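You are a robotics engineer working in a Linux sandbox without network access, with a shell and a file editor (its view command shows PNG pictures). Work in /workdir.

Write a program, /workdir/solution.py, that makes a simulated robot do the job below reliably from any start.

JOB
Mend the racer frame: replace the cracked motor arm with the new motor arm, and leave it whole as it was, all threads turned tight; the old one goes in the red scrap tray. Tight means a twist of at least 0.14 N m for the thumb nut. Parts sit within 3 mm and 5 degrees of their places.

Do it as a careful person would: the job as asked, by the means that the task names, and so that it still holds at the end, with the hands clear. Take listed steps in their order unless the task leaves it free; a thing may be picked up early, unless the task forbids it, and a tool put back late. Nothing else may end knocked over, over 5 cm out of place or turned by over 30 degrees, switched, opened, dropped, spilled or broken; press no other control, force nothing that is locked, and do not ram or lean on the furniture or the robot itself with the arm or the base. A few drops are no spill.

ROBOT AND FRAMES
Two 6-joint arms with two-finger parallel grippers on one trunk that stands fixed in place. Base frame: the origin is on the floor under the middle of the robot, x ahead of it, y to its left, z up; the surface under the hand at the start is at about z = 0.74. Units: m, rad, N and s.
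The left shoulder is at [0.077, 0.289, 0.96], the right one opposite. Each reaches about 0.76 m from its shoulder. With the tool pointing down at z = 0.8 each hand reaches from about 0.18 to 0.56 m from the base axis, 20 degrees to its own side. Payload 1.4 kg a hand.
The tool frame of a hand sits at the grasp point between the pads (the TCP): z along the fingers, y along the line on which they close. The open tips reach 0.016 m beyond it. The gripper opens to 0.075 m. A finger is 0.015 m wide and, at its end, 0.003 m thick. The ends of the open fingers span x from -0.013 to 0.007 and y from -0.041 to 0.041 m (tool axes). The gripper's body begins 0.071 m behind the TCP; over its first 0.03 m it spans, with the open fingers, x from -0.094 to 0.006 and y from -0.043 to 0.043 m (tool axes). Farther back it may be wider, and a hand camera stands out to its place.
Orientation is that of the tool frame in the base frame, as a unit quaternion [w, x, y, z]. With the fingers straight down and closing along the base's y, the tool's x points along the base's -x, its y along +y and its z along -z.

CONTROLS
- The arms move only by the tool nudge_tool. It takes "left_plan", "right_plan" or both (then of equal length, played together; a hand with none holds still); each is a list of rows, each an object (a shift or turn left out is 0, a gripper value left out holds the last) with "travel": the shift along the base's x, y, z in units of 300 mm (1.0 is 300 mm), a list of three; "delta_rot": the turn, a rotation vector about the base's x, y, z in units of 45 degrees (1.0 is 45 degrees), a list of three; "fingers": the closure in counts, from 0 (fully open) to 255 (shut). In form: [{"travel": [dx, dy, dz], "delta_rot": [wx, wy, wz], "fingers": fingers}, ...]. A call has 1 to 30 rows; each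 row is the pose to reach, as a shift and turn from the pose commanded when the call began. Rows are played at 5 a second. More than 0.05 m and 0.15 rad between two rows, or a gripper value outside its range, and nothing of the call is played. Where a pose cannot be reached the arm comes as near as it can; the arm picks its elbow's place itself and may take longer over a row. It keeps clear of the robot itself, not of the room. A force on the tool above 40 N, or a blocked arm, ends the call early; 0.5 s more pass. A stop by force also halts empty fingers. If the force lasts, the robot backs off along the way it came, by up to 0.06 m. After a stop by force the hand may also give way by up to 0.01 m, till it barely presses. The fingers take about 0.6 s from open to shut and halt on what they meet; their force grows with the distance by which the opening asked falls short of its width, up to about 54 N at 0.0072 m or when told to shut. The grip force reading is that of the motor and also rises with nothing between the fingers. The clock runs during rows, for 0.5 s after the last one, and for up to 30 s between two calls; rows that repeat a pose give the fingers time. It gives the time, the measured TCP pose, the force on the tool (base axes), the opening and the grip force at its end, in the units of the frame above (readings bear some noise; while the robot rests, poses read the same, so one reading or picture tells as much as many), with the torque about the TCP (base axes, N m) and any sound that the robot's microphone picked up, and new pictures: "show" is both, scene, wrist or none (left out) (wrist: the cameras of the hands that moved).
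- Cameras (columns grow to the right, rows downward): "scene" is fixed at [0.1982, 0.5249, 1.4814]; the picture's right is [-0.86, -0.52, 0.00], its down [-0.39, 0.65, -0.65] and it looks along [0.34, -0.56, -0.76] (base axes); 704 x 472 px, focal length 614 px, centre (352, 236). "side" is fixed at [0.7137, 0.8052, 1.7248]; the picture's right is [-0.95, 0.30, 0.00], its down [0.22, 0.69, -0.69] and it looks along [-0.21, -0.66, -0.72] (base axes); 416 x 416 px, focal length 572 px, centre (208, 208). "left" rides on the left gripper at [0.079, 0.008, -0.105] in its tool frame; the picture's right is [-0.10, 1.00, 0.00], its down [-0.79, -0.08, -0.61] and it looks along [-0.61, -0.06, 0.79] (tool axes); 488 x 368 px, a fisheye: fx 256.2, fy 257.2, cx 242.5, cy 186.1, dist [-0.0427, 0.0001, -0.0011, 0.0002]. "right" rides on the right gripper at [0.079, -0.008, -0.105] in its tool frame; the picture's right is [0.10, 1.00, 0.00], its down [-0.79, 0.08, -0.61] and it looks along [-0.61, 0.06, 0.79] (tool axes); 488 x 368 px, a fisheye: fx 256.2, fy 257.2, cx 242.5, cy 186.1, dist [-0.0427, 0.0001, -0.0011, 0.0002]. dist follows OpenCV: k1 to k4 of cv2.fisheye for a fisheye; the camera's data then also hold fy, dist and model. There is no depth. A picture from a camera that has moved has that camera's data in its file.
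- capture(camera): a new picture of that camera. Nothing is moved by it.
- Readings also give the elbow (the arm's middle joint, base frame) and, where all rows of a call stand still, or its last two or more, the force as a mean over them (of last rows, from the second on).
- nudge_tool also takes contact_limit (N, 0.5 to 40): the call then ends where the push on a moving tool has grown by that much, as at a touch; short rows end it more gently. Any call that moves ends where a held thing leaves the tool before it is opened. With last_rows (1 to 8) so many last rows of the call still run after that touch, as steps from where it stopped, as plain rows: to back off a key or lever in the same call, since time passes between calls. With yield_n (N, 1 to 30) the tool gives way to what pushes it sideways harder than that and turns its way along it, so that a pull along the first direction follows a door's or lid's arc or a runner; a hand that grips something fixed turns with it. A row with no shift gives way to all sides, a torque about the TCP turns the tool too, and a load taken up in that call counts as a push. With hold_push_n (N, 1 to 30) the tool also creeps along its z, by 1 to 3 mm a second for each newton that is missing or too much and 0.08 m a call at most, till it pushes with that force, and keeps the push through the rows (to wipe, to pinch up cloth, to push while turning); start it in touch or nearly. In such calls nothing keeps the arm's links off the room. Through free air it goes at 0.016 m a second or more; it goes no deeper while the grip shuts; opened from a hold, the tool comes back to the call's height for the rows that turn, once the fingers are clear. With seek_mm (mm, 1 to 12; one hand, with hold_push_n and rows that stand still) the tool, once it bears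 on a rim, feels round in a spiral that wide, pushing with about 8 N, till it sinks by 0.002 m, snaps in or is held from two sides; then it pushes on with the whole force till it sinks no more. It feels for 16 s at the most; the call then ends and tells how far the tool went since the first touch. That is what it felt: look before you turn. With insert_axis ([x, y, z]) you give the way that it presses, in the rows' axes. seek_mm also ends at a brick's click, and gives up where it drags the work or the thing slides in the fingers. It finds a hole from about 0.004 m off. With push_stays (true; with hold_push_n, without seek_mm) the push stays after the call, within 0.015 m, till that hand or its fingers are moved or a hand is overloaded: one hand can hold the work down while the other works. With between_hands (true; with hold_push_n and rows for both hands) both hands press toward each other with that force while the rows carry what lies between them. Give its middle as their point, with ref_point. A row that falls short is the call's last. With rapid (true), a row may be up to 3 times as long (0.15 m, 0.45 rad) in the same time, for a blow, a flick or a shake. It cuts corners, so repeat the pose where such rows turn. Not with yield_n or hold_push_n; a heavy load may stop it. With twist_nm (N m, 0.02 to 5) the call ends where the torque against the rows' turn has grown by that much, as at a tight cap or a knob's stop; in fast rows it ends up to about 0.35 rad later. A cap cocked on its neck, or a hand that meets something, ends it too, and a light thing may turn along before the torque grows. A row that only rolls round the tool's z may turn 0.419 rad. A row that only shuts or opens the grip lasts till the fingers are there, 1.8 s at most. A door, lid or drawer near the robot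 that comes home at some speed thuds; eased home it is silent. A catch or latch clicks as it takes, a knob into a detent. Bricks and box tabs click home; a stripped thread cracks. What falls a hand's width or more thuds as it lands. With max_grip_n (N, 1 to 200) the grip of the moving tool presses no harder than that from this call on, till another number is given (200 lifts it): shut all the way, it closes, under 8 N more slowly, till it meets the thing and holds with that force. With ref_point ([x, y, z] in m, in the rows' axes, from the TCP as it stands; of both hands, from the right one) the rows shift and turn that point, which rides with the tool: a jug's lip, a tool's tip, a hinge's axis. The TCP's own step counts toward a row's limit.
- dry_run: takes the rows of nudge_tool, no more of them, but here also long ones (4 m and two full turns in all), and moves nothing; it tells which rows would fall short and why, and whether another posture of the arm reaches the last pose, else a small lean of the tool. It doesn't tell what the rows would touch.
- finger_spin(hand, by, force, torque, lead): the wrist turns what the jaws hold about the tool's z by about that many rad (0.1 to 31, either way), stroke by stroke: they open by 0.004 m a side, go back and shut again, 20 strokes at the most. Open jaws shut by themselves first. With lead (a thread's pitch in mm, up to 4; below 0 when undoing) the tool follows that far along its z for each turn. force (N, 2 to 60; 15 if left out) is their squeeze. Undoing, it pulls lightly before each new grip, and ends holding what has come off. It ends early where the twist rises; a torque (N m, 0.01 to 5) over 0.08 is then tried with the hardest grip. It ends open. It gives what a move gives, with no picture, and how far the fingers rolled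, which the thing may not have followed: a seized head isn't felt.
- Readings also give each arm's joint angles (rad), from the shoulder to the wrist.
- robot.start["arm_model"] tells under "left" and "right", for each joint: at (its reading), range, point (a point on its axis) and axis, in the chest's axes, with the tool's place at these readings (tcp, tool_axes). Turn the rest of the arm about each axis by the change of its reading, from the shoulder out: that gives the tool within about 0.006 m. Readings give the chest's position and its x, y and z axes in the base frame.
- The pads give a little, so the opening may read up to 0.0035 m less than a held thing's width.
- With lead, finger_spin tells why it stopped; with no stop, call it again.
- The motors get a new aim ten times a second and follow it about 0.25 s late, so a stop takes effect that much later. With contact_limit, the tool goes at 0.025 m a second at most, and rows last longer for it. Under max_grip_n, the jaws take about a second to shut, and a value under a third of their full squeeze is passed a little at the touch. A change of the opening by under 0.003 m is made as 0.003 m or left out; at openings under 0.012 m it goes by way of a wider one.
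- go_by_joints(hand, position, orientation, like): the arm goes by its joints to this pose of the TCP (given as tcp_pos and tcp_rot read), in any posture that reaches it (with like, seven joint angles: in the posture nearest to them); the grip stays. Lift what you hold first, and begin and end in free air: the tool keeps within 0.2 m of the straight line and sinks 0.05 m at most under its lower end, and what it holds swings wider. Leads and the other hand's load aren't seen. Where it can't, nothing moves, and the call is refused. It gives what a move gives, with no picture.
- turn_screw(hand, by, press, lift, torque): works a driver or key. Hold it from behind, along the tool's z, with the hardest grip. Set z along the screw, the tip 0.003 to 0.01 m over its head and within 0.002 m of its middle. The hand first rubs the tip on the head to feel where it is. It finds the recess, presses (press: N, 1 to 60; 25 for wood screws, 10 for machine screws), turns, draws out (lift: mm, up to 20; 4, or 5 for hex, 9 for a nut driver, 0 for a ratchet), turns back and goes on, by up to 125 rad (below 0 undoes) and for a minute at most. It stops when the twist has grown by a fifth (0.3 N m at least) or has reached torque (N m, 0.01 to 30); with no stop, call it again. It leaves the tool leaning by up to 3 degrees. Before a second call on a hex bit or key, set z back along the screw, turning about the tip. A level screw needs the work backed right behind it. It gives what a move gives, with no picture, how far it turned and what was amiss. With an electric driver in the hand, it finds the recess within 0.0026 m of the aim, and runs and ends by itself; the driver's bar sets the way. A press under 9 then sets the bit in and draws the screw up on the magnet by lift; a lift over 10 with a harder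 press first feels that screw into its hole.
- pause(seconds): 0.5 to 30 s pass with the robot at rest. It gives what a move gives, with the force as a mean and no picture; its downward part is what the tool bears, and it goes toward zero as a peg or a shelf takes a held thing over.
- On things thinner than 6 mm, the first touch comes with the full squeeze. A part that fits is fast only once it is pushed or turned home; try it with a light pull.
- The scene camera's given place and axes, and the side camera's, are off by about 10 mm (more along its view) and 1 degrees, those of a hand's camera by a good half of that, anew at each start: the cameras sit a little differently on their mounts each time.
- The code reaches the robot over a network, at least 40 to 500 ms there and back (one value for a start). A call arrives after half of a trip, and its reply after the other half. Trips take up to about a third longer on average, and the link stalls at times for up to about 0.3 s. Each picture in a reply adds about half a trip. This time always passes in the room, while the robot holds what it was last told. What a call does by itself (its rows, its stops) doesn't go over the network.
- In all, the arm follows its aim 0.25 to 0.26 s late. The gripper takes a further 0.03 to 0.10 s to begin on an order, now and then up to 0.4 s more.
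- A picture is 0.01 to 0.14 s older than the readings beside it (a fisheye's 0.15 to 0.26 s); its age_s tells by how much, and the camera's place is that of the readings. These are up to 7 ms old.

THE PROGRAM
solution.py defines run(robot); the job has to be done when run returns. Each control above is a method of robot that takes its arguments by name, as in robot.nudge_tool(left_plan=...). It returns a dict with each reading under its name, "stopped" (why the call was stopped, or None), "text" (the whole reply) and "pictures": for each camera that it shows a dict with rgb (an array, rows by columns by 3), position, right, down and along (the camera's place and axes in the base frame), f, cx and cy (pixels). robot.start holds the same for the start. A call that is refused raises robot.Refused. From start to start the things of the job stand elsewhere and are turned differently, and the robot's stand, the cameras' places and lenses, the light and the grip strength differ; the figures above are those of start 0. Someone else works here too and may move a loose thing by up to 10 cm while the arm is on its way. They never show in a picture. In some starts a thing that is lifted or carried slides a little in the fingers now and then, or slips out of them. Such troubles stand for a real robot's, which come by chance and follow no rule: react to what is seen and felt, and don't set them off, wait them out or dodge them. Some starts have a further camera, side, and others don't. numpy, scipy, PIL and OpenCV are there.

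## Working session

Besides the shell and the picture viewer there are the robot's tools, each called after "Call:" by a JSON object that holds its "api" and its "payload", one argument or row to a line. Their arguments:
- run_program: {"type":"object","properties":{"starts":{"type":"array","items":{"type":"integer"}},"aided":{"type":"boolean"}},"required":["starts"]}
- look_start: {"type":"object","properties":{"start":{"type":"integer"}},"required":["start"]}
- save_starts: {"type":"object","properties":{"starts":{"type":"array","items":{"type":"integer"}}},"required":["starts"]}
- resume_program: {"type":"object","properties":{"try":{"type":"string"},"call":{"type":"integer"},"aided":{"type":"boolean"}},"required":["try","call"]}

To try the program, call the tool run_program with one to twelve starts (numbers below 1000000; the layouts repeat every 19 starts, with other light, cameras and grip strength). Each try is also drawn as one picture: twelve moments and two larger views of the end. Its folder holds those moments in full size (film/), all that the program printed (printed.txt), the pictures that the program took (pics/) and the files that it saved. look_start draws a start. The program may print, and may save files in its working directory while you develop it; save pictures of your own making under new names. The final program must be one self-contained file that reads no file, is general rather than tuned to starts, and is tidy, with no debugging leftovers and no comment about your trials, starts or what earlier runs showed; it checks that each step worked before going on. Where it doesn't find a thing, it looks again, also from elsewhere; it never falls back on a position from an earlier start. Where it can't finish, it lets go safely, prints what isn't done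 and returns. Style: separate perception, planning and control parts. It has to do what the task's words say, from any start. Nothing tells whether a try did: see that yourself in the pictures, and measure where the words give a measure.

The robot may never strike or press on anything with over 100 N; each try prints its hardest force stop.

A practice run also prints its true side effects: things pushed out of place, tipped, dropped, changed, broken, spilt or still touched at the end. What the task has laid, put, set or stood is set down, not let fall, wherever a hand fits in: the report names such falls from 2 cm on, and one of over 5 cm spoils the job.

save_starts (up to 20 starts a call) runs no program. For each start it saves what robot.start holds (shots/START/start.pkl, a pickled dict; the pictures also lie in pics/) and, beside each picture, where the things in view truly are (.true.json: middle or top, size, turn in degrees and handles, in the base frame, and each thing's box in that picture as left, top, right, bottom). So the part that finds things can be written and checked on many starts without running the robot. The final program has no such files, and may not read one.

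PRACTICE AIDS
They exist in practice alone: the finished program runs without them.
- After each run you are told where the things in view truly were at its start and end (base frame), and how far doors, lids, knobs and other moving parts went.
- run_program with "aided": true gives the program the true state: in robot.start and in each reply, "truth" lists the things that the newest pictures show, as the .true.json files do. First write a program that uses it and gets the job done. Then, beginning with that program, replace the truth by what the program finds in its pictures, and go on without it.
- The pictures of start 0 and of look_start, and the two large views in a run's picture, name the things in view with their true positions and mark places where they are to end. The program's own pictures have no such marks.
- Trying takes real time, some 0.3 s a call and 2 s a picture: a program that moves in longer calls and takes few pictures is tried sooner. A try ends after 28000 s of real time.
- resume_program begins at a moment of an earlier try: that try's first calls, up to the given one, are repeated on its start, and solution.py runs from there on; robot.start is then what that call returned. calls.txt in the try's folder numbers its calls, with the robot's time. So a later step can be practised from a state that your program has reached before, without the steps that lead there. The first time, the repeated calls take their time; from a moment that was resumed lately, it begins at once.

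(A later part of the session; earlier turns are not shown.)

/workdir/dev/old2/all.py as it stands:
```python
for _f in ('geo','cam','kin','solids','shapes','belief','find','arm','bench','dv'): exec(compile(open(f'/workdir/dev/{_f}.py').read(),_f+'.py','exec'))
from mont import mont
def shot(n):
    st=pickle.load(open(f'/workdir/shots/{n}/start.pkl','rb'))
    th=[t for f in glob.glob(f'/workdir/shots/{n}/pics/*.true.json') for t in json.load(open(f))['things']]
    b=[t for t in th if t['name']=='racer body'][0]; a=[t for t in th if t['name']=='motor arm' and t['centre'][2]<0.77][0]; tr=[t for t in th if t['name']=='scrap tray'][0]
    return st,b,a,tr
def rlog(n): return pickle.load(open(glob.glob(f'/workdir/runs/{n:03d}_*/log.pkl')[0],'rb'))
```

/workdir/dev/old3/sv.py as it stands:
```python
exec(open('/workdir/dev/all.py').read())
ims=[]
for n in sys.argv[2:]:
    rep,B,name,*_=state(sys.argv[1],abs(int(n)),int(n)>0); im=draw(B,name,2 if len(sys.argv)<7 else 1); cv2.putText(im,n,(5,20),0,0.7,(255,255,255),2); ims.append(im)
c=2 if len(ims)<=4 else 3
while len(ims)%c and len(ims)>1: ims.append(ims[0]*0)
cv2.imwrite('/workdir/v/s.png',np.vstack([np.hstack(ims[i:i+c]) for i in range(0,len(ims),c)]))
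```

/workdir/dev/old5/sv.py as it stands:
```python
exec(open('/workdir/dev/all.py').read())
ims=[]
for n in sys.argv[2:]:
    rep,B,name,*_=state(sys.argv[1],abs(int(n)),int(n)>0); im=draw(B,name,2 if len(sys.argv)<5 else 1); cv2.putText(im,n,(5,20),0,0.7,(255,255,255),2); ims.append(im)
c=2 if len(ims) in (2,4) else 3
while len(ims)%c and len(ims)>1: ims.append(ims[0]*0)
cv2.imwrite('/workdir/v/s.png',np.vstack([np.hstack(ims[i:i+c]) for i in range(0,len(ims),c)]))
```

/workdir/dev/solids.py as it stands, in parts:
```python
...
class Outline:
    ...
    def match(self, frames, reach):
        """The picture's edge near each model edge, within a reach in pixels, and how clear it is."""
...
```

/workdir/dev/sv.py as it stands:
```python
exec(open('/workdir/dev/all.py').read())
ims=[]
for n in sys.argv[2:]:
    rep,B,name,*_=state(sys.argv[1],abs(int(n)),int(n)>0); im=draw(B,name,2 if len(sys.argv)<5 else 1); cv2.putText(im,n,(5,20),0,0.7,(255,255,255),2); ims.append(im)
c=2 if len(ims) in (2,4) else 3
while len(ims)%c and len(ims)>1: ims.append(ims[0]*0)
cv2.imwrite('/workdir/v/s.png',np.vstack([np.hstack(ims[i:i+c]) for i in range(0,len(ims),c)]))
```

Call:
{"api": "run_program", "payload": {
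  "starts": [38,45,46,40,43,48,50,51,54,56,39,47],
  "aided": true
}}

```text
start 38: the program ran to its end; ended at 1636 s after 456 calls; force stops 0; side effects: none; picture: runs/016_start38/film.png
truly, at the start (base frame, m): motor arm middle [0.579, 0.001, 0.78], turned -45.0 degrees; motor arm middle [0.579, 0.099, 0.78], turned 45.0 degrees; motor arm middle [0.481, 0.099, 0.78], turned 135.0 degrees; motor arm middle [0.464, 0.253, 0.757], turned -74.0 degrees; clamp plate middle [0.53, 0.05, 0.779], turned -90.0 degrees; thumb nut middle [0.478, 0.05, 0.781], turned -90.0 degrees; thumb nut middle [0.582, 0.05, 0.781], turned -90.0 degrees; cracked motor arm middle [0.481, 0.001, 0.78], turned -135.0 degrees; red scrap tray top [0.52, -0.2, 0.744], turned -90.0 degrees; receiver box middle [0.315, 0.07, 0.755], turned -96.0 degrees; racer body middle [0.53, 0.05, 0.763], turned -90.0 degrees; scrap tray middle [0.52, -0.2, 0.754], turned -90.0 degrees
truly, at the end (base frame, m): motor arm middle [0.577, 0.0, 0.78], turned -48.0 degrees; motor arm middle [0.58, 0.098, 0.78], turned 44.0 degrees; motor arm middle [0.482, 0.1, 0.78], turned 134.0 degrees; motor arm middle [0.48, 0.001, 0.78], turned -135.0 degrees; clamp plate middle [0.53, 0.049, 0.779], turned -91.0 degrees; thumb nut middle [0.478, 0.051, 0.781], turned -141.0 degrees; thumb nut middle [0.582, 0.049, 0.781], turned -126.0 degrees; cracked motor arm middle [0.523, -0.204, 0.761], turned 89.0 degrees; red scrap tray top [0.526, -0.201, 0.744], turned -90.0 degrees; receiver box middle [0.315, 0.07, 0.755], turned -96.0 degrees; scrap tray middle [0.526, -0.201, 0.754], turned -90.0 degrees
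[73] step 2: the thumb nut was not where it was expected
[334] step 8: the thumb nut was not where it was expected
done 456

start 45: the program ran to its end; ended at 1615 s after 565 calls; force stops 0; side effects: none; picture: runs/016_start45/film.png
truly, at the start (base frame, m): motor arm middle [0.579, 0.001, 0.78], turned -45.0 degrees; motor arm middle [0.579, 0.099, 0.78], turned 45.0 degrees; motor arm middle [0.481, 0.099, 0.78], turned 135.0 degrees; motor arm middle [0.538, 0.241, 0.757], turned 44.0 degrees; clamp plate middle [0.53, 0.05, 0.779], turned -90.0 degrees; thumb nut middle [0.478, 0.05, 0.781], turned -90.0 degrees; thumb nut middle [0.582, 0.05, 0.781], turned -90.0 degrees; cracked motor arm middle [0.481, 0.001, 0.78], turned -135.0 degrees; red scrap tray top [0.52, -0.2, 0.744], turned -90.0 degrees; receiver box middle [0.315, 0.07, 0.755], turned -96.0 degrees; racer body middle [0.53, 0.05, 0.763], turned -90.0 degrees; scrap tray middle [0.52, -0.2, 0.754], turned -90.0 degrees
truly, at the end (base frame, m): motor arm middle [0.578, 0.0, 0.78], turned -47.0 degrees; motor arm middle [0.581, 0.098, 0.78], turned 44.0 degrees; motor arm middle [0.482, 0.099, 0.78], turned 135.0 degrees; motor arm middle [0.481, 0.001, 0.78], turned -134.0 degrees; clamp plate middle [0.53, 0.05, 0.779], turned -91.0 degrees; thumb nut middle [0.478, 0.051, 0.781], turned -140.0 degrees; thumb nut middle [0.582, 0.049, 0.781], turned -143.0 degrees; cracked motor arm middle [0.522, -0.204, 0.761], turned 90.0 degrees; red scrap tray top [0.528, -0.2, 0.744], turned -90.0 degrees; receiver box middle [0.315, 0.07, 0.755], turned -96.0 degrees; scrap tray middle [0.528, -0.2, 0.754], turned -90.0 degrees
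[208] step 4: the fingers did not get around the cracked motor arm
[554] step 9: the fingers did not get around the thumb nut
done 565

start 46: the program ran to its end; ended at 766 s after 249 calls; force stops 0; side effects: none; picture: runs/016_start46/film.png
truly, at the start (base frame, m): motor arm middle [0.579, 0.001, 0.78], turned -45.0 degrees; motor arm middle [0.579, 0.099, 0.78], turned 45.0 degrees; motor arm middle [0.481, 0.099, 0.78], turned 135.0 degrees; motor arm middle [0.437, 0.292, 0.757], turned -145.0 degrees; clamp plate middle [0.53, 0.05, 0.779], turned -90.0 degrees; thumb nut middle [0.478, 0.05, 0.781], turned -90.0 degrees; thumb nut middle [0.582, 0.05, 0.781], turned -90.0 degrees; cracked motor arm middle [0.481, 0.001, 0.78], turned -135.0 degrees; red scrap tray top [0.52, -0.2, 0.744], turned -90.0 degrees; receiver box middle [0.315, 0.07, 0.755], turned -96.0 degrees; scrap tray middle [0.52, -0.2, 0.754], turned -90.0 degrees; racer body middle [0.53, 0.05, 0.763], turned -90.0 degrees
truly, at the end (base frame, m): motor arm middle [0.58, 0.001, 0.78], turned -43.0 degrees; motor arm middle [0.578, 0.1, 0.78], turned 46.0 degrees; motor arm middle [0.48, 0.098, 0.78], turned 136.0 degrees; motor arm middle [0.286, -0.072, 0.757], turned -180.0 degrees; clamp plate middle [0.419, 0.195, 0.75], turned -60.0 degrees; thumb nut middle [0.522, 0.209, 0.748], turned -135.0 degrees; thumb nut middle [0.384, -0.011, 0.748], turned -74.0 degrees; cracked motor arm middle [0.519, -0.202, 0.761], turned 90.0 degrees; red scrap tray top [0.52, -0.2, 0.744], turned -90.0 degrees; receiver box middle [0.315, 0.07, 0.755], turned -96.0 degrees; scrap tray middle [0.52, -0.2, 0.754], turned -90.0 degrees; racer body middle [0.53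, 0.05, 0.763], turned -90.0 degrees
[206] step 5: the fingers did not get around the motor arm
[227] step 5: the fingers did not get around the motor arm
[249] step 5: the fingers did not get around the motor arm
NOT DONE fitting the new arm

start 40: the program ran to its end; ended at 1262 s after 356 calls; force stops 0; side effects: none; picture: runs/016_start40/film.png
truly, at the start (base frame, m): motor arm middle [0.579, 0.101, 0.78], turned -45.0 degrees; motor arm middle [0.579, 0.199, 0.78], turned 45.0 degrees; motor arm middle [0.481, 0.199, 0.78], turned 135.0 degrees; motor arm middle [0.444, 0.424, 0.757], turned -127.0 degrees; clamp plate middle [0.53, 0.15, 0.779], turned -90.0 degrees; thumb nut middle [0.478, 0.15, 0.781], turned -90.0 degrees; thumb nut middle [0.582, 0.15, 0.781], turned -90.0 degrees; cracked motor arm middle [0.481, 0.101, 0.78], turned -135.0 degrees; red scrap tray top [0.52, -0.1, 0.744], turned -90.0 degrees; receiver box middle [0.315, 0.17, 0.755], turned -96.0 degrees; racer body middle [0.53, 0.15, 0.763], turned -90.0 degrees; scrap tray middle [0.52, -0.1, 0.754], turned -90.0 degrees
truly, at the end (base frame, m): motor arm middle [0.577, 0.1, 0.78], turned -48.0 degrees; motor arm middle [0.581, 0.198, 0.78], turned 43.0 degrees; motor arm middle [0.482, 0.199, 0.78], turned 135.0 degrees; motor arm middle [0.479, 0.102, 0.78], turned -138.0 degrees; clamp plate middle [0.53, 0.15, 0.779], turned -91.0 degrees; thumb nut middle [0.478, 0.151, 0.781], turned -123.0 degrees; thumb nut middle [0.582, 0.149, 0.781], turned -171.0 degrees; cracked motor arm middle [0.523, -0.102, 0.761], turned -90.0 degrees; red scrap tray top [0.521, -0.099, 0.744], turned -90.0 degrees; receiver box middle [0.315, 0.17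, 0.755], turned -96.0 degrees; racer body middle [0.53, 0.15, 0.763], turned -91.0 degrees; scrap tray middle [0.521, -0.099, 0.754], turned -90.0 degrees
[280] step 8: the thumb nut was not where it was expected
[289] step 8: the fingers did not get around the thumb nut
done 356

start 43: the program ran to its end; ended at 1353 s after 367 calls; force stops 0; side effects: none; picture: runs/016_start43/film.png
truly, at the start (base frame, m): motor arm middle [0.579, 0.101, 0.78], turned -45.0 degrees; motor arm middle [0.579, 0.199, 0.78], turned 45.0 degrees; motor arm middle [0.481, 0.199, 0.78], turned 135.0 degrees; motor arm middle [0.444, 0.439, 0.757], turned -8.0 degrees; clamp plate middle [0.53, 0.15, 0.779], turned -90.0 degrees; thumb nut middle [0.478, 0.15, 0.781], turned -90.0 degrees; thumb nut middle [0.582, 0.15, 0.781], turned -90.0 degrees; cracked motor arm middle [0.481, 0.101, 0.78], turned -135.0 degrees; red scrap tray top [0.52, -0.1, 0.744], turned -90.0 degrees; receiver box middle [0.315, 0.17, 0.755], turned -96.0 degrees; racer body middle [0.53, 0.15, 0.763], turned -90.0 degrees; scrap tray middle [0.52, -0.1, 0.754], turned -90.0 degrees
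truly, at the end (base frame, m): motor arm middle [0.578, 0.1, 0.78], turned -46.0 degrees; motor arm middle [0.579, 0.2, 0.78], turned 46.0 degrees; motor arm middle [0.481, 0.199, 0.78], turned 135.0 degrees; motor arm middle [0.48, 0.101, 0.78], turned -135.0 degrees; clamp plate middle [0.529, 0.15, 0.779], turned -91.0 degrees; thumb nut middle [0.478, 0.15, 0.781], turned -125.0 degrees; thumb nut middle [0.582, 0.15, 0.783], turned 177.0 degrees; cracked motor arm middle [0.518, -0.1, 0.761], turned -89.0 degrees; red scrap tray top [0.515, -0.098, 0.744], turned -90.0 degrees; racer body middle [0.53, 0.15, 0.763], turned -90.0 degrees; leaflet middle [0.833, 0.207, 0.873], turned -96.0 degrees; scrap tray middle [0.515, -0.098, 0.754], turned -90.0 degrees; receiver box middle [0.315, 0.17, 0.755], turned -96.0 degrees
[330] step 8: the thumb nut was not where it was expected
[351] step 8: the thumb nut was not where it was expected
[367] step 8: the thumb nut was not where it was expected
NOT DONE screwing a thumb nut on

start 48: the program ran to its end; ended at 814 s after 264 calls; force stops 1, the hardest at 40 N; side effects: none; picture: runs/016_start48/film.png
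truly, at the start (base frame, m): motor arm middle [0.529, 0.001, 0.78], turned -45.0 degrees; motor arm middle [0.529, 0.099, 0.78], turned 45.0 degrees; motor arm middle [0.431, 0.099, 0.78], turned 135.0 degrees; motor arm middle [0.246, 0.276, 0.757], turned 63.0 degrees; clamp plate middle [0.48, 0.05, 0.779], turned -90.0 degrees; thumb nut middle [0.428, 0.05, 0.781], turned -90.0 degrees; thumb nut middle [0.532, 0.05, 0.781], turned -90.0 degrees; cracked motor arm middle [0.431, 0.001, 0.78], turned -135.0 degrees; red scrap tray top [0.47, -0.2, 0.744], turned -90.0 degrees; receiver box middle [0.265, 0.07, 0.755], turned -96.0 degrees; scrap tray middle [0.47, -0.2, 0.754], turned -90.0 degrees; racer body middle [0.48, 0.05, 0.763], turned -90.0 degrees
truly, at the end (base frame, m): motor arm middle [0.53, 0.002, 0.78], turned -44.0 degrees; motor arm middle [0.529, 0.1, 0.78], turned 45.0 degrees; motor arm middle [0.43, 0.1, 0.78], turned 135.0 degrees; motor arm middle [0.259, 0.196, 0.757], turned -10.0 degrees; clamp plate middle [0.482, 0.278, 0.75], turned -92.0 degrees; thumb nut middle [0.483, 0.205, 0.748], turned -129.0 degrees; thumb nut middle [0.435, 0.198, 0.748], turned -3.0 degrees; cracked motor arm middle [0.467, -0.201, 0.761], turned 91.0 degrees; red scrap tray top [0.477, -0.2, 0.744], turned -90.0 degrees; receiver box middle [0.265, 0.07, 0.755], turned -96.0 degrees; racer body middle [0.48, 0.05, 0.763], turned -90.0 degrees; scrap tray middle [0.477, -0.2, 0.754], turned -90.0 degrees
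[156] step 5: the left arm was stopped: stopped in row 1 (left hand): the force on the tool passed its limit at 40 N (the readings are from after the stop); the commanded pose is now the measured one
[243] step 5: the motor arm was not where it was expected
[264] step 5: the fingers did not get around the motor arm
NOT DONE fitting the new arm

start 50: the program ran to its end; ended at 1296 s after 327 calls; force stops 0; side effects: none; picture: runs/016_start50/film.png
truly, at the start (base frame, m): motor arm middle [0.529, 0.051, 0.78], turned -45.0 degrees; motor arm middle [0.529, 0.149, 0.78], turned 45.0 degrees; motor arm middle [0.431, 0.149, 0.78], turned 135.0 degrees; motor arm middle [0.313, 0.333, 0.757], turned 179.0 degrees; clamp plate middle [0.48, 0.1, 0.779], turned -90.0 degrees; thumb nut middle [0.428, 0.1, 0.781], turned -90.0 degrees; thumb nut middle [0.532, 0.1, 0.781], turned -90.0 degrees; cracked motor arm middle [0.431, 0.051, 0.78], turned -135.0 degrees; red scrap tray top [0.47, -0.15, 0.744], turned -90.0 degrees; receiver box middle [0.265, 0.12, 0.755], turned -96.0 degrees; scrap tray middle [0.47, -0.15, 0.754], turned -90.0 degrees; racer body middle [0.48, 0.1, 0.763], turned -90.0 degrees
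truly, at the end (base frame, m): motor arm middle [0.528, 0.051, 0.78], turned -46.0 degrees; motor arm middle [0.53, 0.148, 0.78], turned 44.0 degrees; motor arm middle [0.432, 0.15, 0.78], turned 134.0 degrees; motor arm middle [0.43, 0.051, 0.78], turned -136.0 degrees; clamp plate middle [0.48, 0.1, 0.779], turned -91.0 degrees; thumb nut middle [0.428, 0.101, 0.781], turned -138.0 degrees; thumb nut middle [0.532, 0.099, 0.781], turned -162.0 degrees; cracked motor arm middle [0.472, -0.153, 0.761], turned -88.0 degrees; red scrap tray top [0.478, -0.15, 0.744], turned -90.0 degrees; receiver box middle [0.265, 0.12, 0.755], turned -96.0 degrees; scrap tray middle [0.478, -0.15, 0.754], turned -90.0 degrees; racer body middle [0.48, 0.1, 0.763], turned -91.0 degrees
done 327

start 51: the program crashed; ended at 702 s after 199 calls; force stops 0; side effects: none; picture: runs/016_start51/film.png
truly, at the start (base frame, m): motor arm middle [0.579, 0.051, 0.78], turned -45.0 degrees; motor arm middle [0.579, 0.149, 0.78], turned 45.0 degrees; motor arm middle [0.481, 0.149, 0.78], turned 135.0 degrees; motor arm middle [0.511, 0.445, 0.757], turned -68.0 degrees; clamp plate middle [0.53, 0.1, 0.779], turned -90.0 degrees; thumb nut middle [0.478, 0.1, 0.781], turned -90.0 degrees; thumb nut middle [0.582, 0.1, 0.781], turned -90.0 degrees; cracked motor arm middle [0.481, 0.051, 0.78], turned -135.0 degrees; red scrap tray top [0.52, -0.15, 0.744], turned -90.0 degrees; receiver box middle [0.315, 0.12, 0.755], turned -96.0 degrees; racer body middle [0.53, 0.1, 0.763], turned -90.0 degrees; scrap tray middle [0.52, -0.15, 0.754], turned -90.0 degrees
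truly, at the end (base frame, m): motor arm middle [0.579, 0.051, 0.78], turned -44.0 degrees; motor arm middle [0.578, 0.149, 0.78], turned 45.0 degrees; motor arm middle [0.48, 0.149, 0.78], turned 135.0 degrees; motor arm middle [0.499, 0.463, 0.757], turned -67.0 degrees; clamp plate middle [0.399, 0.252, 0.75], turned -90.0 degrees; thumb nut middle [0.516, 0.249, 0.748], turned -128.0 degrees; thumb nut middle [0.376, 0.038, 0.748], turned -45.0 degrees; cracked motor arm middle [0.524, -0.15, 0.761], turned -91.0 degrees; red scrap tray top [0.525, -0.148, 0.744], turned -90.0 degrees; racer body middle [0.53, 0.1, 0.763], turned -90.0 degrees; scrap tray middle [0.525, -0.148, 0.754], turned -90.0 degrees; receiver box middle [0.315, 0.12, 0.755], turned -96.0 degrees
[191] step 5: the fingers did not get around the motor arm
Traceback (most recent call last):
  File "solution.py", line 1918, in run
    step(); break
    ~~~~^^
  File "solution.py", line 1724, in <lambda>
    ("fitting the new arm", lambda: self.fit(self.bench.spare, self.seat)),
                                    ~~~~~~~~^^^^^^^^^^^^^^^^^^^^^^^^^^^^^
  File "solution.py", line 1773, in fit
    across, up = self.handler.offer(hand, seat)
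                 ~~~~~~~~~~~~~~~~~~^^^^^^^^^^^^
  File "solution.py", line 1861, in f
    r=old(self,*a,**k); post(self,r,*a,**k); return r
  File "solution.py", line 1867, in f
    dp('[%d] -- %s'%(R.n,name)); return old(self,*a,**k)
                                        ~~~^^^^^^^^^^^^^
  File "solution.py", line 1530, in offer
    hand.travel(tool(0))
    ~~~~~~~~~~~^^^^^^^^^
  File "solution.py", line 1296, in travel
    self.play([(joints, opening if k >= len(rise) else None) for k, (joints, _) in enumerate(rows)])
    ~~~~~~~~~^^^^^^^^^^^^^^^^^^^^^^^^^^^^^^^^^^^^^^^^^^^^^^^^^^^^^^^^^^^^^^^^^^^^^^^^^^^^^^^^^^^^^^^
  File "solution.py", line 1898, in play
    old_play(self,rows,show,**k)
    ~~~~~~~~^^^^^^^^^^^^^^^^^^^^
  File "solution.py", line 1238, in play
    part.attach(None)
    ~~~~~~~~~~~^^^^^^
  File "solution.py", line 596, in attach
    self.state, self.parent = inverse(parent.world) @ self.world, parent
                                      ^^^^^^^^^^^^
AttributeError: 'NoneType' object has no attribute 'world'

start 54: the program ran to its end; ended at 608 s after 155 calls; force stops 0; side effects: none; picture: runs/016_start54/film.png
truly, at the start (base frame, m): motor arm middle [0.529, 0.001, 0.78], turned -45.0 degrees; motor arm middle [0.529, 0.099, 0.78], turned 45.0 degrees; motor arm middle [0.431, 0.099, 0.78], turned 135.0 degrees; motor arm middle [0.537, 0.252, 0.757], turned -112.0 degrees; clamp plate middle [0.48, 0.05, 0.779], turned -90.0 degrees; thumb nut middle [0.428, 0.05, 0.781], turned -90.0 degrees; thumb nut middle [0.532, 0.05, 0.781], turned -90.0 degrees; cracked motor arm middle [0.431, 0.001, 0.78], turned -135.0 degrees; red scrap tray top [0.47, -0.2, 0.744], turned -90.0 degrees; receiver box middle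 [0.265, 0.07, 0.755], turned -96.0 degrees; racer body middle [0.48, 0.05, 0.763], turned -90.0 degrees; scrap tray middle [0.47, -0.2, 0.754], turned -90.0 degrees
truly, at the end (base frame, m): motor arm middle [0.53, 0.001, 0.78], turned -44.0 degrees; motor arm middle [0.529, 0.099, 0.78], turned 45.0 degrees; motor arm middle [0.431, 0.099, 0.78], turned 135.0 degrees; motor arm middle [0.537, 0.252, 0.757], turned -112.0 degrees; clamp plate middle [0.336, 0.207, 0.75], turned -90.0 degrees; thumb nut middle [0.449, 0.207, 0.748], turned -126.0 degrees; thumb nut middle [0.325, -0.015, 0.748], turned -11.0 degrees; cracked motor arm middle [0.432, 0.0, 0.78], turned -133.0 degrees; red scrap tray top [0.47, -0.2, 0.744], turned -90.0 degrees; racer body middle [0.48, 0.05, 0.763], turned -90.0 degrees; receiver box middle [0.265, 0.07, 0.755], turned -96.0 degrees; scrap tray middle [0.47, -0.2, 0.754], turned -90.0 degrees; leaflet middle [0.767, -0.089, 0.873], turned -95.0 degrees
[144] step 4: the fingers did not shut on the cracked motor arm
[150] step 4: the fingers did not shut on the cracked motor arm
[155] step 4: the fingers did not shut on the cracked motor arm
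NOT DONE putting the cracked arm in the scrap tray

start 56: the program ran to its end; ended at 1283 s after 395 calls; force stops 0; side effects: none; picture: runs/016_start56/film.png
truly, at the start (base frame, m): motor arm middle [0.529, 0.001, 0.78], turned -45.0 degrees; motor arm middle [0.529, 0.099, 0.78], turned 45.0 degrees; motor arm middle [0.431, 0.099, 0.78], turned 135.0 degrees; motor arm middle [0.566, 0.369, 0.757], turned -124.0 degrees; clamp plate middle [0.48, 0.05, 0.779], turned -90.0 degrees; thumb nut middle [0.428, 0.05, 0.781], turned -90.0 degrees; thumb nut middle [0.532, 0.05, 0.781], turned -90.0 degrees; cracked motor arm middle [0.431, 0.001, 0.78], turned -135.0 degrees; red scrap tray top [0.47, -0.2, 0.744], turned -90.0 degrees; receiver box middle [0.265, 0.07, 0.755], turned -96.0 degrees; racer body middle [0.48, 0.05, 0.763], turned -90.0 degrees; scrap tray middle [0.47, -0.2, 0.754], turned -90.0 degrees
truly, at the end (base frame, m): motor arm middle [0.529, 0.001, 0.78], turned -45.0 degrees; motor arm middle [0.531, 0.098, 0.78], turned 44.0 degrees; motor arm middle [0.432, 0.1, 0.78], turned 133.0 degrees; motor arm middle [0.43, 0.002, 0.78], turned -137.0 degrees; clamp plate middle [0.48, 0.05, 0.779], turned -91.0 degrees; thumb nut middle [0.428, 0.051, 0.781], turned -146.0 degrees; thumb nut middle [0.532, 0.049, 0.781], turned -62.0 degrees; cracked motor arm middle [0.468, -0.204, 0.761], turned 91.0 degrees; red scrap tray top [0.477, -0.2, 0.744], turned -90.0 degrees; scrap tray middle [0.477, -0.2, 0.754], turned -90.0 degrees; receiver box middle [0.265, 0.07, 0.755], turned -96.0 degrees; racer body middle [0.48, 0.05, 0.763], turned -91.0 degrees
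[312] step 8: the fingers did not get around the thumb nut
done 395

start 39: the program ran to its end; ended at 1353 s after 360 calls; force stops 0; side effects: none; picture: runs/016_start39/film.png
truly, at the start (base frame, m): motor arm middle [0.529, 0.101, 0.78], turned -45.0 degrees; motor arm middle [0.529, 0.199, 0.78], turned 45.0 degrees; motor arm middle [0.431, 0.199, 0.78], turned 135.0 degrees; motor arm middle [0.431, 0.402, 0.757], turned -18.0 degrees; clamp plate middle [0.48, 0.15, 0.779], turned -90.0 degrees; thumb nut middle [0.428, 0.15, 0.781], turned -90.0 degrees; thumb nut middle [0.532, 0.15, 0.781], turned -90.0 degrees; cracked motor arm middle [0.431, 0.101, 0.78], turned -135.0 degrees; red scrap tray top [0.47, -0.1, 0.744], turned -90.0 degrees; scrap tray middle [0.47, -0.1, 0.754], turned -90.0 degrees; receiver box middle [0.265, 0.17, 0.755], turned -96.0 degrees; racer body middle [0.48, 0.15, 0.763], turned -90.0 degrees
truly, at the end (base frame, m): motor arm middle [0.529, 0.101, 0.78], turned -45.0 degrees; motor arm middle [0.529, 0.199, 0.78], turned 46.0 degrees; motor arm middle [0.433, 0.2, 0.78], turned 133.0 degrees; motor arm middle [0.43, 0.102, 0.78], turned -137.0 degrees; clamp plate middle [0.48, 0.15, 0.779], turned -91.0 degrees; thumb nut middle [0.428, 0.151, 0.781], turned -131.0 degrees; thumb nut middle [0.532, 0.149, 0.781], turned -172.0 degrees; cracked motor arm middle [0.477, -0.101, 0.761], turned -89.0 degrees; red scrap tray top [0.481, -0.097, 0.744], turned -90.0 degrees; receiver box middle [0.265, 0.17, 0.755], turned -96.0 degrees; racer body middle [0.48, 0.15, 0.763], turned -91.0 degrees; scrap tray middle [0.481, -0.097, 0.754], turned -90.0 degrees
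done 360

start 47: the program ran to its end; ended at 1275 s after 334 calls; force stops 0; side effects: none; picture: runs/016_start47/film.png
truly, at the start (base frame, m): motor arm middle [0.529, 0.151, 0.78], turned -45.0 degrees; motor arm middle [0.529, 0.249, 0.78], turned 45.0 degrees; motor arm middle [0.431, 0.249, 0.78], turned 135.0 degrees; motor arm middle [0.417, 0.37, 0.757], turned -22.0 degrees; clamp plate middle [0.48, 0.2, 0.779], turned -90.0 degrees; thumb nut middle [0.428, 0.2, 0.781], turned -90.0 degrees; thumb nut middle [0.532, 0.2, 0.781], turned -90.0 degrees; cracked motor arm middle [0.431, 0.151, 0.78], turned -135.0 degrees; red scrap tray top [0.47, -0.05, 0.744], turned -90.0 degrees; receiver box middle [0.265, 0.22, 0.755], turned -96.0 degrees; racer body middle [0.48, 0.2, 0.763], turned -90.0 degrees; scrap tray middle [0.47, -0.05, 0.754], turned -90.0 degrees; leaflet middle [0.728, 0.206, 0.873], turned -87.0 degrees
truly, at the end (base frame, m): motor arm middle [0.528, 0.15, 0.78], turned -47.0 degrees; motor arm middle [0.529, 0.249, 0.78], turned 45.0 degrees; motor arm middle [0.432, 0.25, 0.78], turned 133.0 degrees; motor arm middle [0.43, 0.151, 0.78], turned -135.0 degrees; clamp plate middle [0.479, 0.199, 0.779], turned -91.0 degrees; thumb nut middle [0.428, 0.201, 0.781], turned -122.0 degrees; thumb nut middle [0.532, 0.199, 0.781], turned -143.0 degrees; cracked motor arm middle [0.479, -0.052, 0.761], turned -90.0 degrees; red scrap tray top [0.48, -0.049, 0.744], turned -90.0 degrees; receiver box middle [0.265, 0.22, 0.755], turned -96.0 degrees; racer body middle [0.48, 0.2, 0.763], turned -91.0 degrees; scrap tray middle [0.48, -0.049, 0.754], turned -90.0 degrees
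done 334
```

```bash
cd /workdir/dev; cat > lg.sh <<'E'
#!/bin/bash
# lg.sh run n0 n1 [width]
awk -v a=$2 -v b=$3 '{ if (match($0,/^ *\[[0-9]+\]/)) { s=substr($0,RSTART,RLENGTH); gsub(/[^0-9]/,"",s); n=s+0 } if (n>=a && n<=b) print }' /workdir/runs/$1/dbg.txt | sed -E 's/ +/ /g; s/\[ /[/g; s/ \]/]/g; s/ ok tip/ /' | cut -c1-${4:-190}
E
chmod +x lg.sh; ./lg.sh 016_start48 148 160; echo; ./lg.sh 016_start46 180 206 150
```

```text
[148]  [251.1 276.4 13.7 62.2] w34.0 F[-0.5 -0.1 0.8] !racer 0/0 () new 193/240 | motor true [246 276 17] y63 t0 err [7.3 4.5 0.5]
[149]  [248.1 276.6 1.8 62.1] w34.2 F[-2.2 0.5 16.4] !racer 0/0 () new 163/216 | motor true [246 276 17] y63 t0 err [7.2 4.3 0.5]
[150]  [248.2 276.9 1.8 62.1] w34.2 F[-0.8 1.2 22.3] !racer 0/0 () new 162/217 | motor true [246 276 17] y63 t0 err [7.2 4.6 0.5]
[151]  [247.9 276.9 1.8 62.] w34.2 F[-2.2 1.1 25.5] !racer 0/0 () new 166/218 | motor true [246 276 17] y63 t0 err [7. 4.5 0.5]
[152]  [247.7 276.9 1.6 61.9] w34.2 F[-2.3 1.4 28.4] !racer 0/0 () new 166/217 | motor true [246 276 17] y63 t0 err [6.7 4.5 0.5]
[153]  [247.6 277.3 1.6 61.9] w34.2 F[-0.5 2.4 29.1] !racer 0/0 () new 162/217 | motor true [246 276 17] y63 t0 err [6.6 4.8 0.5]
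[154]  [247.1 277.4 1.5 61.9] w34.2 F[-1.1 1.1 31.5] !racer 0/0 () new 167/218 | motor true [246 276 17] y63 t0 err [6.1 4.9 0.5]
[155]  [246.8 277.5 1.5 61.9] w34.2 F[0.3 1.2 26.9] !racer 0/0 () new 161/217 | motor true [246 276 17] y63 t0 err [5.9 5. 0.5]
 [156] STOPPED stopped in row 1 (left hand): the force on the tool passed its limit at 40 N (the readings are from after the stop); the commanded pose is now the measured one
 [156] > stops so far: 1, the hardest at 40 N
 [156] > stopped in row 1 (left hand): the force on the tool passed its limit at 40 N (the readings are from after the stop); the commanded pose is now the measured one
[156] SETBACK the left arm was stopped: stopped in row 1 (left hand): the force on the tool passed its limit at 40 N (the readings are from after the stop); the commanded pose is now the mea
[156] ==== STEP 5 fitting the new arm
 hold ('left', 0, 10)
[156] -- rest
[156] -- close_in
 [157] > stops so far: 1, the hardest at 40 N
[157] -- regain
 [158] > stops so far: 1, the hardest at 40 N
 [159] > stops so far: 1, the hardest at 40 N
 [160] > stops so far: 1, the hardest at 40 N
[160]  [247.5 278.3 77.1 61.7] w34.5 F[1.6 1.7 -0.3] racer 220/237 () new 161/188 | motor true [241 279 17] y58 t0 err [8.1 3.2 0.5]

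[180]  [287.9 -70.3 74. -0.5] w14.9 F[-0.6 1.1 1.1] new 114/122 new 114/122 racer 86/87 () held [-181.4 -113.6 70.5 179.9 1.7] | motor true [283 -72 8
[181]  [293.5 -72.8 12.4 -0.2] w14.9 F[-2.4 1.3 0.2] new 99/123 new 98/122 !racer 0/0 () held [-175.8 -115.9 10.1 -180. 0.1] | motor true [286 -74 27]
[182]  [292.7 -72. 3.6 -0.3] w14.9 F[-1.2 -0.4 6.1] new 111/123 new 107/118 !racer 0/0 () held [-176.6 -115.4 1. 179.9 0.5] | motor true [286 -72 18] 
[182] -- let_go
[184]  [292.4 -69.9 17.9 -0.4] w33.8 F[0.7 -0.9 0.4] !racer 0/0 () new 156/173 | motor true [286 -72 17] y-180 t0 err [2.7 0.9 0.5]
 hold ('right', 180, 20)
[184] -- rest
[185] -- close_in
[186]  [292.5 -71.9 75.7 -0.5] w33.8 F[-0.6 -1.3 -0.4] racer 249/307 () new 139/156 | motor true [286 -72 17] y-180 t0 err [-0.3 -1.1 0.5]
[187]  [290.6 -76.9 37.6 -0.2] w33.8 F[0. -0.1 0.5] racer 77/81 () new 170/191 | motor true [286 -72 17] y-180 t0 err [-0.9 -3. 0.5]
[188]  [290. -77.4 37.5 -0.1] w33.8 F[0.1 -0.1 0.9] racer 77/79 () new 173/191 | motor true [286 -72 17] y-180 t0 err [-1.1 -3.4 0.5]
[189]  [288.3 -78. 35.5 0.2] w33.8 F[-0.1 -0.4 0.7] racer 73/74 () new 203/229 | motor true [286 -72 17] y-180 t0 err [-1.2 -2.6 0.5]
[190]  [288.4 -77.6 35.4 0.2] w33.8 F[-0.1 -0.7 0.3] racer 73/74 () new 201/229 | motor true [286 -72 17] y-180 t0 err [-1.3 -2.4 0.5]
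[191]  [288.3 -77.6 35.3 0.2] w33.8 F[1.1 -0.5 0.] racer 74/74 () new 199/228 | motor true [286 -72 17] y-180 t0 err [-1.3 -2.4 0.5]
[192]  [287.9 -77.7 35.3 0.] w33.8 F[-0.7 -0.4 0.7] !racer 50/51 () new 198/227 | motor true [286 -72 17] y-180 t0 err [-1.2 -2.1 0.5]
[193]  [287.9 -77.9 35.3 0.2] w33.8 F[-0.7 -0.6 1.2] !racer 39/40 () new 200/228 | motor true [286 -72 17] y-180 t0 err [-0.9 -2.1 0.5]
[194]  [287.9 -77.9 35. 0.2] w33.8 F[-1.4 -0.8 0.5] !racer 17/17 () new 211/227 | motor true [286 -72 17] y-180 t0 err [-0.4 -2. 0.5]
[195]  [287.7 -78.2 34.5 0.4] w33.8 F[-0.4 -0.5 0.7] !racer 12/12 () new 199/227 | motor true [286 -72 17] y-180 t0 err [-0.1 -2.3 0.5]
[196]  [288.1 -78.3 34.3 0.3] w33.8 F[-0.6 0.4 0.7] !racer 9/14 () new 199/227 | motor true [286 -72 17] y-180 t0 err [0.2 -2.4 0.5]
[197]  [289. -78.9 33.8 0.2] w33.8 F[-0.9 -1.5 0.3] !racer 10/11 () new 204/228 | motor true [286 -72 17] y-180 t0 err [0.2 -2.5 0.5]
[198]  [289.2 -79. 33.7 0.] w33.8 F[-0.6 -0.9 0.6] !racer 10/11 () new 201/227 | motor true [286 -72 17] y-180 t0 err [0.3 -2.5 0.5]
[199]  [289.1 -78.5 33.6 0.1] w33.8 F[0.1 0.1 -0.1] !racer 7/11 () new 211/227 | motor true [286 -72 17] y-180 t0 err [0. -2.3 0.5]
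[200]  [294.9 -72.2 33.2 -0.4] w33.8 F[0. 0.1 0.2] racer 81/87 () new 158/176 | motor true [286 -72 17] y-180 t0 err [-2.2 -4.1 0.5]
[201]  [294.1 -72.2 33.4 -0.3] w33.8 F[0. -0.3 1.4] racer 75/87 () new 164/176 | motor true [286 -72 17] y-180 t0 err [-2.9 -4.1 0.5]
[202]  [293.5 -72.4 33.5 -0.3] w33.8 F[-0.4 0.2 -0.3] racer 76/87 () new 160/175 | motor true [286 -72 17] y-180 t0 err [-3.4 -4.2 0.5]
[203]  [292.9 -71.8 33.6 -0.2] w33.8 F[0.2 1. 0.6] racer 85/87 () new 155/177 | motor true [286 -72 17] y-180 t0 err [-3.9 -3.6 0.5]
[204]  [292.6 -71.5 33.6 -0.2] w33.8 F[-0.4 -0.6 1.1] racer 89/90 () new 162/176 | motor true [286 -72 17] y-180 t0 err [-4.1 -3.2 0.5]
[205]  [292.3 -71.3 33.6 -0.2] w33.8 F[-0.3 0.5 0.7] racer 87/89 () new 161/176 | motor true [286 -72 17] y-180 t0 err [-4.3 -3. 0.5]
[206]  [292.2 -71.3 33.6 -0.2] w33.8 F[-0.6 0.1 0.7] racer 87/89 () new 160/176 | motor true [286 -72 17] y-180 t0 err [-4.4 -2.9 0.5]
[206] SETBACK the fingers did not get around the motor arm
[206] ==== STEP 5 fitting the new arm
 hold ('right', 180, 20)
[206] -- rest
[206] -- close_in
```

```bash
cd /workdir/dev; cat t35.py; python3 t35.py 016_start46 186 203 | cut -c1-200; tail -n 3 ../runs/016_start46/calls.txt | cut -c1-600; grep -h " > " ../runs/016_start*/dbg.txt | sed -E 's/\[[0-9]+\]//; s/[0-9]+(\.[0-9]+)?/N/g' | sort | uniq -c | sort -rn | head | cut -c1-300
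```

```text
exec(open('/workdir/dev/all.py').read())
def raw(run):
    f=open(glob.glob(f'/workdir/runs/{run}*')[0]+'/raw.pkl','rb'); out=[]
    while True:
        try: out.append(pickle.load(f))
        except EOFError: return out
if __name__=='__main__':
  prev={}
  for n,side,a,q,r in raw(sys.argv[1]):
    if int(sys.argv[2])<=n<=int(sys.argv[3]):
        I=lambda v:' '.join('%4d'%x for x in (v*1000).round())
        s='%3d %s q %s |lead %s'%(n,side[0],I(q),I(a-q))
        if side in prev: s+=' |da %s |dq %s'%(I(a-prev[side][0]),I(q-prev[side][1]))
        print(s,np.array(r[side+'_force']))
    prev[side]=a,q
186 r q  830  241 2157  485 1798  848 |lead    8   11   -9  -10   14    9 |da 1156  494 -133 -426  328 1126 |dq 1144  475 -117 -428  306 1108 [-0.6 -1.3 -0.4]
187 r q  834  330 2228  330 1810  848 |lead    3   69   39 -113    3   -2 |da   -1  147  118 -258    1  -11 |dq    4   89   70 -155   12    0 [ 0.  -0.1  0.5]
188 r q  834  330 2231  327 1810  848 |lead    5   86   65 -129    2    3 |da    2   17   30  -19   -1    5 |dq    0    0    3   -3    0    0 [ 0.1 -0.1  0.9]
189 r q  835  330 2242  314 1810  846 |lead    5   86   55 -117   -3    5 |da    1    0    2   -2   -5    1 |dq    0    0   12  -14    0   -2 [-0.1 -0.4  0.7]
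190 r q  835  331 2243  312 1810  846 |lead    4   87   55 -119   -5    4 |da   -1    2    1   -3   -2   -1 |dq    0    0    0   -2    0    0 [-0.1 -0.7  0.3]
191 r q  835  331 2243  312 1810  846 |lead    3   87   55 -119   -7    3 |da   -1    0    0    0   -2   -1 |dq    0    0    0    0    0    0 [ 1.1 -0.5  0. ]
192 r q  834  333 2243  313 1808  848 |lead    2   85   55 -119   -8    1 |da   -1    0    0    0   -2    0 |dq    0    2    0    0   -1    2 [-0.7 -0.4  0.7]
193 r q  834  333 2244  312 1808  845 |lead    1   88   53 -118  -11   -1 |da   -1    3   -1    0   -2   -4 |dq    0    0    0   -1    0   -3 [-0.7 -0.6  1.2]
194 r q  829  336 2243  312 1801  842 |lead    2   87   52 -118   -7    0 |da   -4    2   -2    0   -4   -3 |dq   -5    2    0    0   -7   -4 [-1.4 -0.8  0.5]
195 r q  831  338 2243  312 1806  841 |lead   -1   88   50 -117   -3    3 |da   -1    2   -2    1   10    3 |dq    2    2    0    0    5    0 [-0.4 -0.5  0.7]
196 r q  829  338 2243  312 1805  841 |lead   -3   87   50 -116   -6    2 |da   -5    0    0    0   -4   -1 |dq   -2    1   -1    0   -1    0 [-0.6  0.4  0.7]
197 r q  826  342 2239  314 1805  842 |lead   -4   84   53 -118  -10    1 |da   -4    0   -1    1   -4    0 |dq   -3    4   -3    2    0    1 [-0.9 -1.5  0.3]
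198 r q  822  342 2239  314 1798  841 |lead   -1   84   53 -117   -8   -2 |da   -1    1    0    0   -5   -4 |dq   -4    0    0    0   -7   -2 [-0.6 -0.9  0.6]
199 r q  824  342 2239  312 1799  840 |lead    0   84   53 -116   -6   -1 |da    4    0    0    0    2    0 |dq    3    0    0   -2    0    0 [ 0.1  0.1 -0.1]
200 r q  824  353 2227  283 1799  839 |lead    2  108   52 -148   -2    2 |da    2   34  -13  -62    5    2 |dq    0   10  -13  -29    1   -1 [0.  0.1 0.2]
201 r q  824  353 2227  283 1799  839 |lead    5  120   81 -157   -1    5 |da    3   12   29   -9    1    3 |dq    0    0    0    0    0    0 [ 0.  -0.3  1.4]
202 r q  824  353 2227  283 1799  839 |lead    7  121   80 -157   -1    7 |da    3    1   -1    0    0    2 |dq    0    0    0    0    0    0 [-0.4  0.2 -0.3]
203 r q  824  353 2227  283 1799  840 |lead   10  122   79 -157    1    9 |da    2    1   -1    0    0    2 |dq    0    0    0    0   -1    0 [0.2 1.  0.6]
247 762.9 s nudge_tool
248 764.4 s nudge_tool
249 765.8 s nudge_tool
    105     > stops so far: N, the hardest at N N
      1     > stopped in row N (left hand): the held thing left the tool; the commanded pose is now the measured one
      1     > stopped in row N (left hand): the force on the tool passed its limit at N N (the readings are from after the stop); the commanded pose is now the measured one
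```

```bash
cd /workdir/dev; ./lg.sh 016_start48 160 264 150 | grep -v "stops so far" | grep -v "^\[[0-9]*\]  \[" ; python3 t35.py 016_start48 250 253 | cut -c1-100; echo; ./lg.sh 016_start51 170 199 150 | awk 'NR<8 || NR>17'; python3 t35.py 016_start51 186 189 | cut -c1-100
```

```text
[163] -- take_hold
[164] -- offer
 offer -> [1.2 10.9]
[176] -- offer
 offer -> [0.9 5.8]
[191] -- offer
 offer -> [0.9 6.1]
[202] -- offer
 offer -> [0.4 7.8]
[216] -- offer
 offer -> [0.5 6.5]
[231] -- park
 parking [264. 204. 0. 0. 0.]
[233] -- set_down
[237] -- let_go
[239] BAD tip [267.5 225.2 124.4 0.7] w33.9 F[-0.5 0.7 -1.3] racer 377/463 () !new 2/201 | motor true [259 196 17] y-10 t0 err [68.1 11.3 0.5]
[239] -- wait
[240] BAD tip [266.9 225.4 125.4 0.7] w33.9 F[-0.9 0. -0.6] racer 395/471 () !new 2/201 | motor true [259 196 17] y-10 t0 err [68.1 11.3 0.5]
[240] -- seek
 search scene motor arm 1.00 [186. 216. 0. -10. 0.]
 search side motor arm 0.98 [204. 207. 0. -5. 0.]
 search left motor arm 0.91 [195. 210. 0. -5. 0.]
[242] -- look_at
[242] -- rest
 search left motor arm 0.74 [196. 211. 0. -5. 0.]
[243] SETBACK the motor arm was not where it was expected
[243] ==== STEP 5 fitting the new arm
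 hold ('left', 0, 10)
[243] -- rest
[243] -- close_in
[264] SETBACK the fingers did not get around the motor arm
250 l q  417   59 2447  635 1630  487 |lead   26  179  111 -366  -87 -195 |da    0    0    0    0   
251 l q  417   59 2447  635 1630  487 |lead   27  178  111 -366  -87 -193 |da    0    0    0    0   
252 l q  417   59 2447  635 1630  487 |lead   27  178  110 -366  -86 -193 |da    0    0    0    0   
253 l q  417   59 2447  635 1630  487 |lead   27  178  110 -365  -86 -193 |da    0    0    0    0   

[170] racer lift 0.1 [([0.53, 0.1, 0.763], 0)]
[170]  [490.8 52.7 27.2 46.3] w15.0 F[1. 1. -1.8] crk 72/76 crk 72/76 racer 483/559 () held [-1.1 0.6 23.4 -133.5 0.3] | crack true [481 50 42] y-134 
[171] racer lift 0.1 [([0.53, 0.1, 0.763], 0)]
[171]  [490.7 52.6 27.2 46.3] w15.0 F[1.2 1.5 -0.8] crk 70/75 crk 75/79 racer 496/561 () held [-1.1 0.7 23.3 -133.5 0.3] | crack true [481 50 42] y-13
[172] racer lift -0.2 [([0.53, 0.1, 0.763], 0)]
[172]  [490.9 52.5 28.3 46.3] w15.0 F[2.4 1.2 -1.1] crk 71/75 crk 75/79 racer 499/565 () held [-0.9 0.8 24.4 -133.5 0.2] | crack true [481 50 43] y-13
[173] racer lift -0.4 [([0.53, 0.1, 0.763], 0)]
[180] -- wait
[181]  [528.7 -149.9 25.7 88.6] w33.9 F[2.2 -1.1 -0.3] !racer 31/42 () crk 76/137 | crack true [524 -150 21] y-91 t0 err [4.3 -1.7 0.5]
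[181] ==== STEP 5 fitting the new arm
 hold ('left', 180, 20)
[181] -- rest
[182] -- close_in
[183]  [509.3 471.3 78. 115.2] w34.1 F[-4. -0.6 -0.1] !racer 0/0 () new 94/102 | motor true [511 445 17] y-68 t0 err [1.4 6. 0.5]
[184]  [510.5 457.1 20.4 112.5] w34.1 F[0. -0.7 1.3] !racer 0/0 () new 167/177 | motor true [511 445 17] y-68 t0 err [3.1 5. 0.5]
[185]  [515.4 457.9 3.5 112.6] w34.2 F[-1.8 0.7 2.8] !racer 0/0 () new 149/169 | motor true [511 445 17] y-68 t0 err [3.5 4.7 0.5]
[186]  [515.5 457.5 3.5 112.6] w34.1 F[-1.8 0.5 1.4] !racer 0/0 () new 149/170 | motor true [511 445 17] y-68 t0 err [3.6 4.4 0.5]
[187]  [515.6 457.2 3.5 112.3] w34.1 F[-1.2 1.3 2.5] !racer 0/0 () new 146/170 | motor true [511 445 17] y-68 t0 err [3.5 4.3 0.5]
[188]  [515.5 457.2 3.4 112.4] w34.1 F[1. 0.8 4.8] !racer 0/0 () new 142/170 | motor true [511 445 17] y-68 t0 err [3.5 4.2 0.5]
[189]  [515.5 457. 3.4 112.4] w34.1 F[-0.4 0.3 5.2] !racer 0/0 () new 144/170 | motor true [511 445 17] y-68 t0 err [3.5 4.1 0.5]
[190]  [515.5 456.9 3.4 112.4] w34.1 F[0.4 1. 5.3] !racer 0/0 () new 143/170 | motor true [511 445 17] y-68 t0 err [3.5 4. 0.5]
[191]  [515.5 457. 3.6 113.] w34.1 F[2.7 2.2 8.6] !racer 0/0 () new 148/169 | motor true [511 445 17] y-68 t0 err [3.5 4. 0.5]
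[191] SETBACK the fingers did not get around the motor arm
[191] ==== STEP 5 fitting the new arm
 hold ('left', 180, 20)
[191] -- rest
[191] -- close_in
[192]  [508.4 453.9 72.4 111.8] w34.1 F[1.9 -0.4 0.] !racer 0/0 () new 161/168 | motor true [511 445 17] y-68 t0 err [3.2 3.7 0.5]
[193]  [509.5 454.6 18.7 112.2] w34.1 F[-0.7 -0.7 0.4] !racer 0/0 () new 156/175 | motor true [511 445 17] y-68 t0 err [3.7 3.9 0.5]
[194]  [510. 453.4 18.1 112.2] w34.1 F[-2.2 -0.1 0.7] !racer 0/0 () new 156/175 | motor true [511 445 17] y-68 t0 err [4. 4.1 0.5]
[195]  [512.4 454.2 15.5 112.2] w34.1 F[-2.6 -1.1 0.] !racer 0/0 () new 152/173 | motor true [511 445 17] y-68 t0 err [3.9 4.2 0.5]
[196]  [512.3 454.3 3.1 112.3] w34.1 F[-2.6 -0.4 0.7] !racer 0/0 () new 142/168 | motor true [511 445 17] y-68 t0 err [4.1 4.2 0.5]
[197] -- take_hold
[197]  [512.8 454.5 3.2 112.4] w15.0 F[-2.6 -0.5 1.5] new 104/107 new 105/107 !racer 0/0 () held [-47.5 415.5 0.1 -67.5 0.1] | motor true [511 445 17]
[198]  [510.5 454. 13.8 112.2] w15.0 F[2. -0.4 -0.7] new 74/107 new 77/106 !racer 0/0 () held [-49.8 415. 10.9 -67.5 0.6] | motor true [509 444 27] y-
[198] -- offer
 [199] STOPPED stopped in row 7 (left hand): the held thing left the tool; the commanded pose is now the measured one
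 [199] > stopped in row 7 (left hand): the held thing left the tool; the commanded pose is now the measured one
186 l q -281 1056 1114 1034 1908 1648 |lead    6   24   -2   12    3    3 |da    4   10   -6   13   
187 l q -278 1058 1110 1038 1915 1647 |lead    6   27    8   13   -3    6 |da    3    6    6    7   
188 l q -278 1058 1112 1038 1916 1649 |lead    7   32   11   17   -8    7 |da    1    4    5    3   
189 l q -278 1058 1112 1038 1915 1649 |lead    8   36   15   20  -10   10 |da    1    4    4    4   
```

```bash
cd /workdir/dev; ./lg.sh 016_start54 137 150 170; python3 sv.py 016_start54 143 149
```

```text
[138]  [320.2 206.3 41.2 -0.1] w48.0 F[1.1 -1.3 -0.9] racer 205/275 (crk 69/84) plate 189/205 | clamp true [336 207 10] y-90 t0 err [-14.8 -1.1 0.]
[138] ==== STEP 4 putting the cracked arm in the scrap tray
 hold ('right', 180, 10)
[138] -- rest
[139] -- close_in
[140]  [422.6 -11.6 63.6 44.8] w33.9 F[-1.1 -0.4 0.3] racer 762/924 (crk 69/81) | crack true [432 0 40] y-133 t0 err [-13.8 -7.1 0.5]
[141]  [421.2 -4.1 37.7 46.1] w33.9 F[-0.9 -0.6 1.] racer 647/699 (crk 79/81) | crack true [432 0 40] y-133 t0 err [-13.3 -7.3 0.5]
[142]  [422.8 -2.3 23.6 46.3] w33.9 F[0.7 0.9 0.2] racer 528/560 (crk 80/84) | crack true [432 0 40] y-133 t0 err [-13.2 -7.5 0.5]
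[143]  [421.7 -3.3 22.7 46.3] w33.9 F[2.1 1.2 -0.2] racer 514/538 (crk 81/84) | crack true [432 0 40] y-133 t0 err [-13.1 -7.6 0.5]
[144] -- take_hold
[144] SETBACK the fingers did not shut on the cracked motor arm
[144] ==== STEP 4 putting the cracked arm in the scrap tray
 hold ('right', 180, 10)
[144] -- rest
[144] -- close_in
[146]  [419.9 -5. 75. 46.2] w33.9 F[0.2 0.8 -0.9] racer 866/987 (crk 61/74) | crack true [432 0 40] y-133 t0 err [-12.9 -7.4 0.5]
[147]  [423. -4.1 41.6 46.1] w33.9 F[-0.2 -0.2 1.7] racer 664/766 (crk 80/83) | crack true [432 0 40] y-133 t0 err [-12.9 -7.4 0.5]
[148]  [423.3 -3.9 22.3 46.1] w33.9 F[-1.4 0. 1.] racer 514/540 (crk 87/87) | crack true [432 0 40] y-133 t0 err [-12.9 -7.5 0.5]
[149]  [422.9 -4.4 23.3 46.2] w33.9 F[-0.7 -1.1 1.] racer 514/545 (crk 89/90) | crack true [432 0 40] y-133 t0 err [-12.9 -7.5 0.5]
[150] -- take_hold
[150] SETBACK the fingers did not shut on the cracked motor arm
[150] ==== STEP 4 putting the cracked arm in the scrap tray
 hold ('right', 180, 10)
[150] -- rest
[150] -- close_in
```

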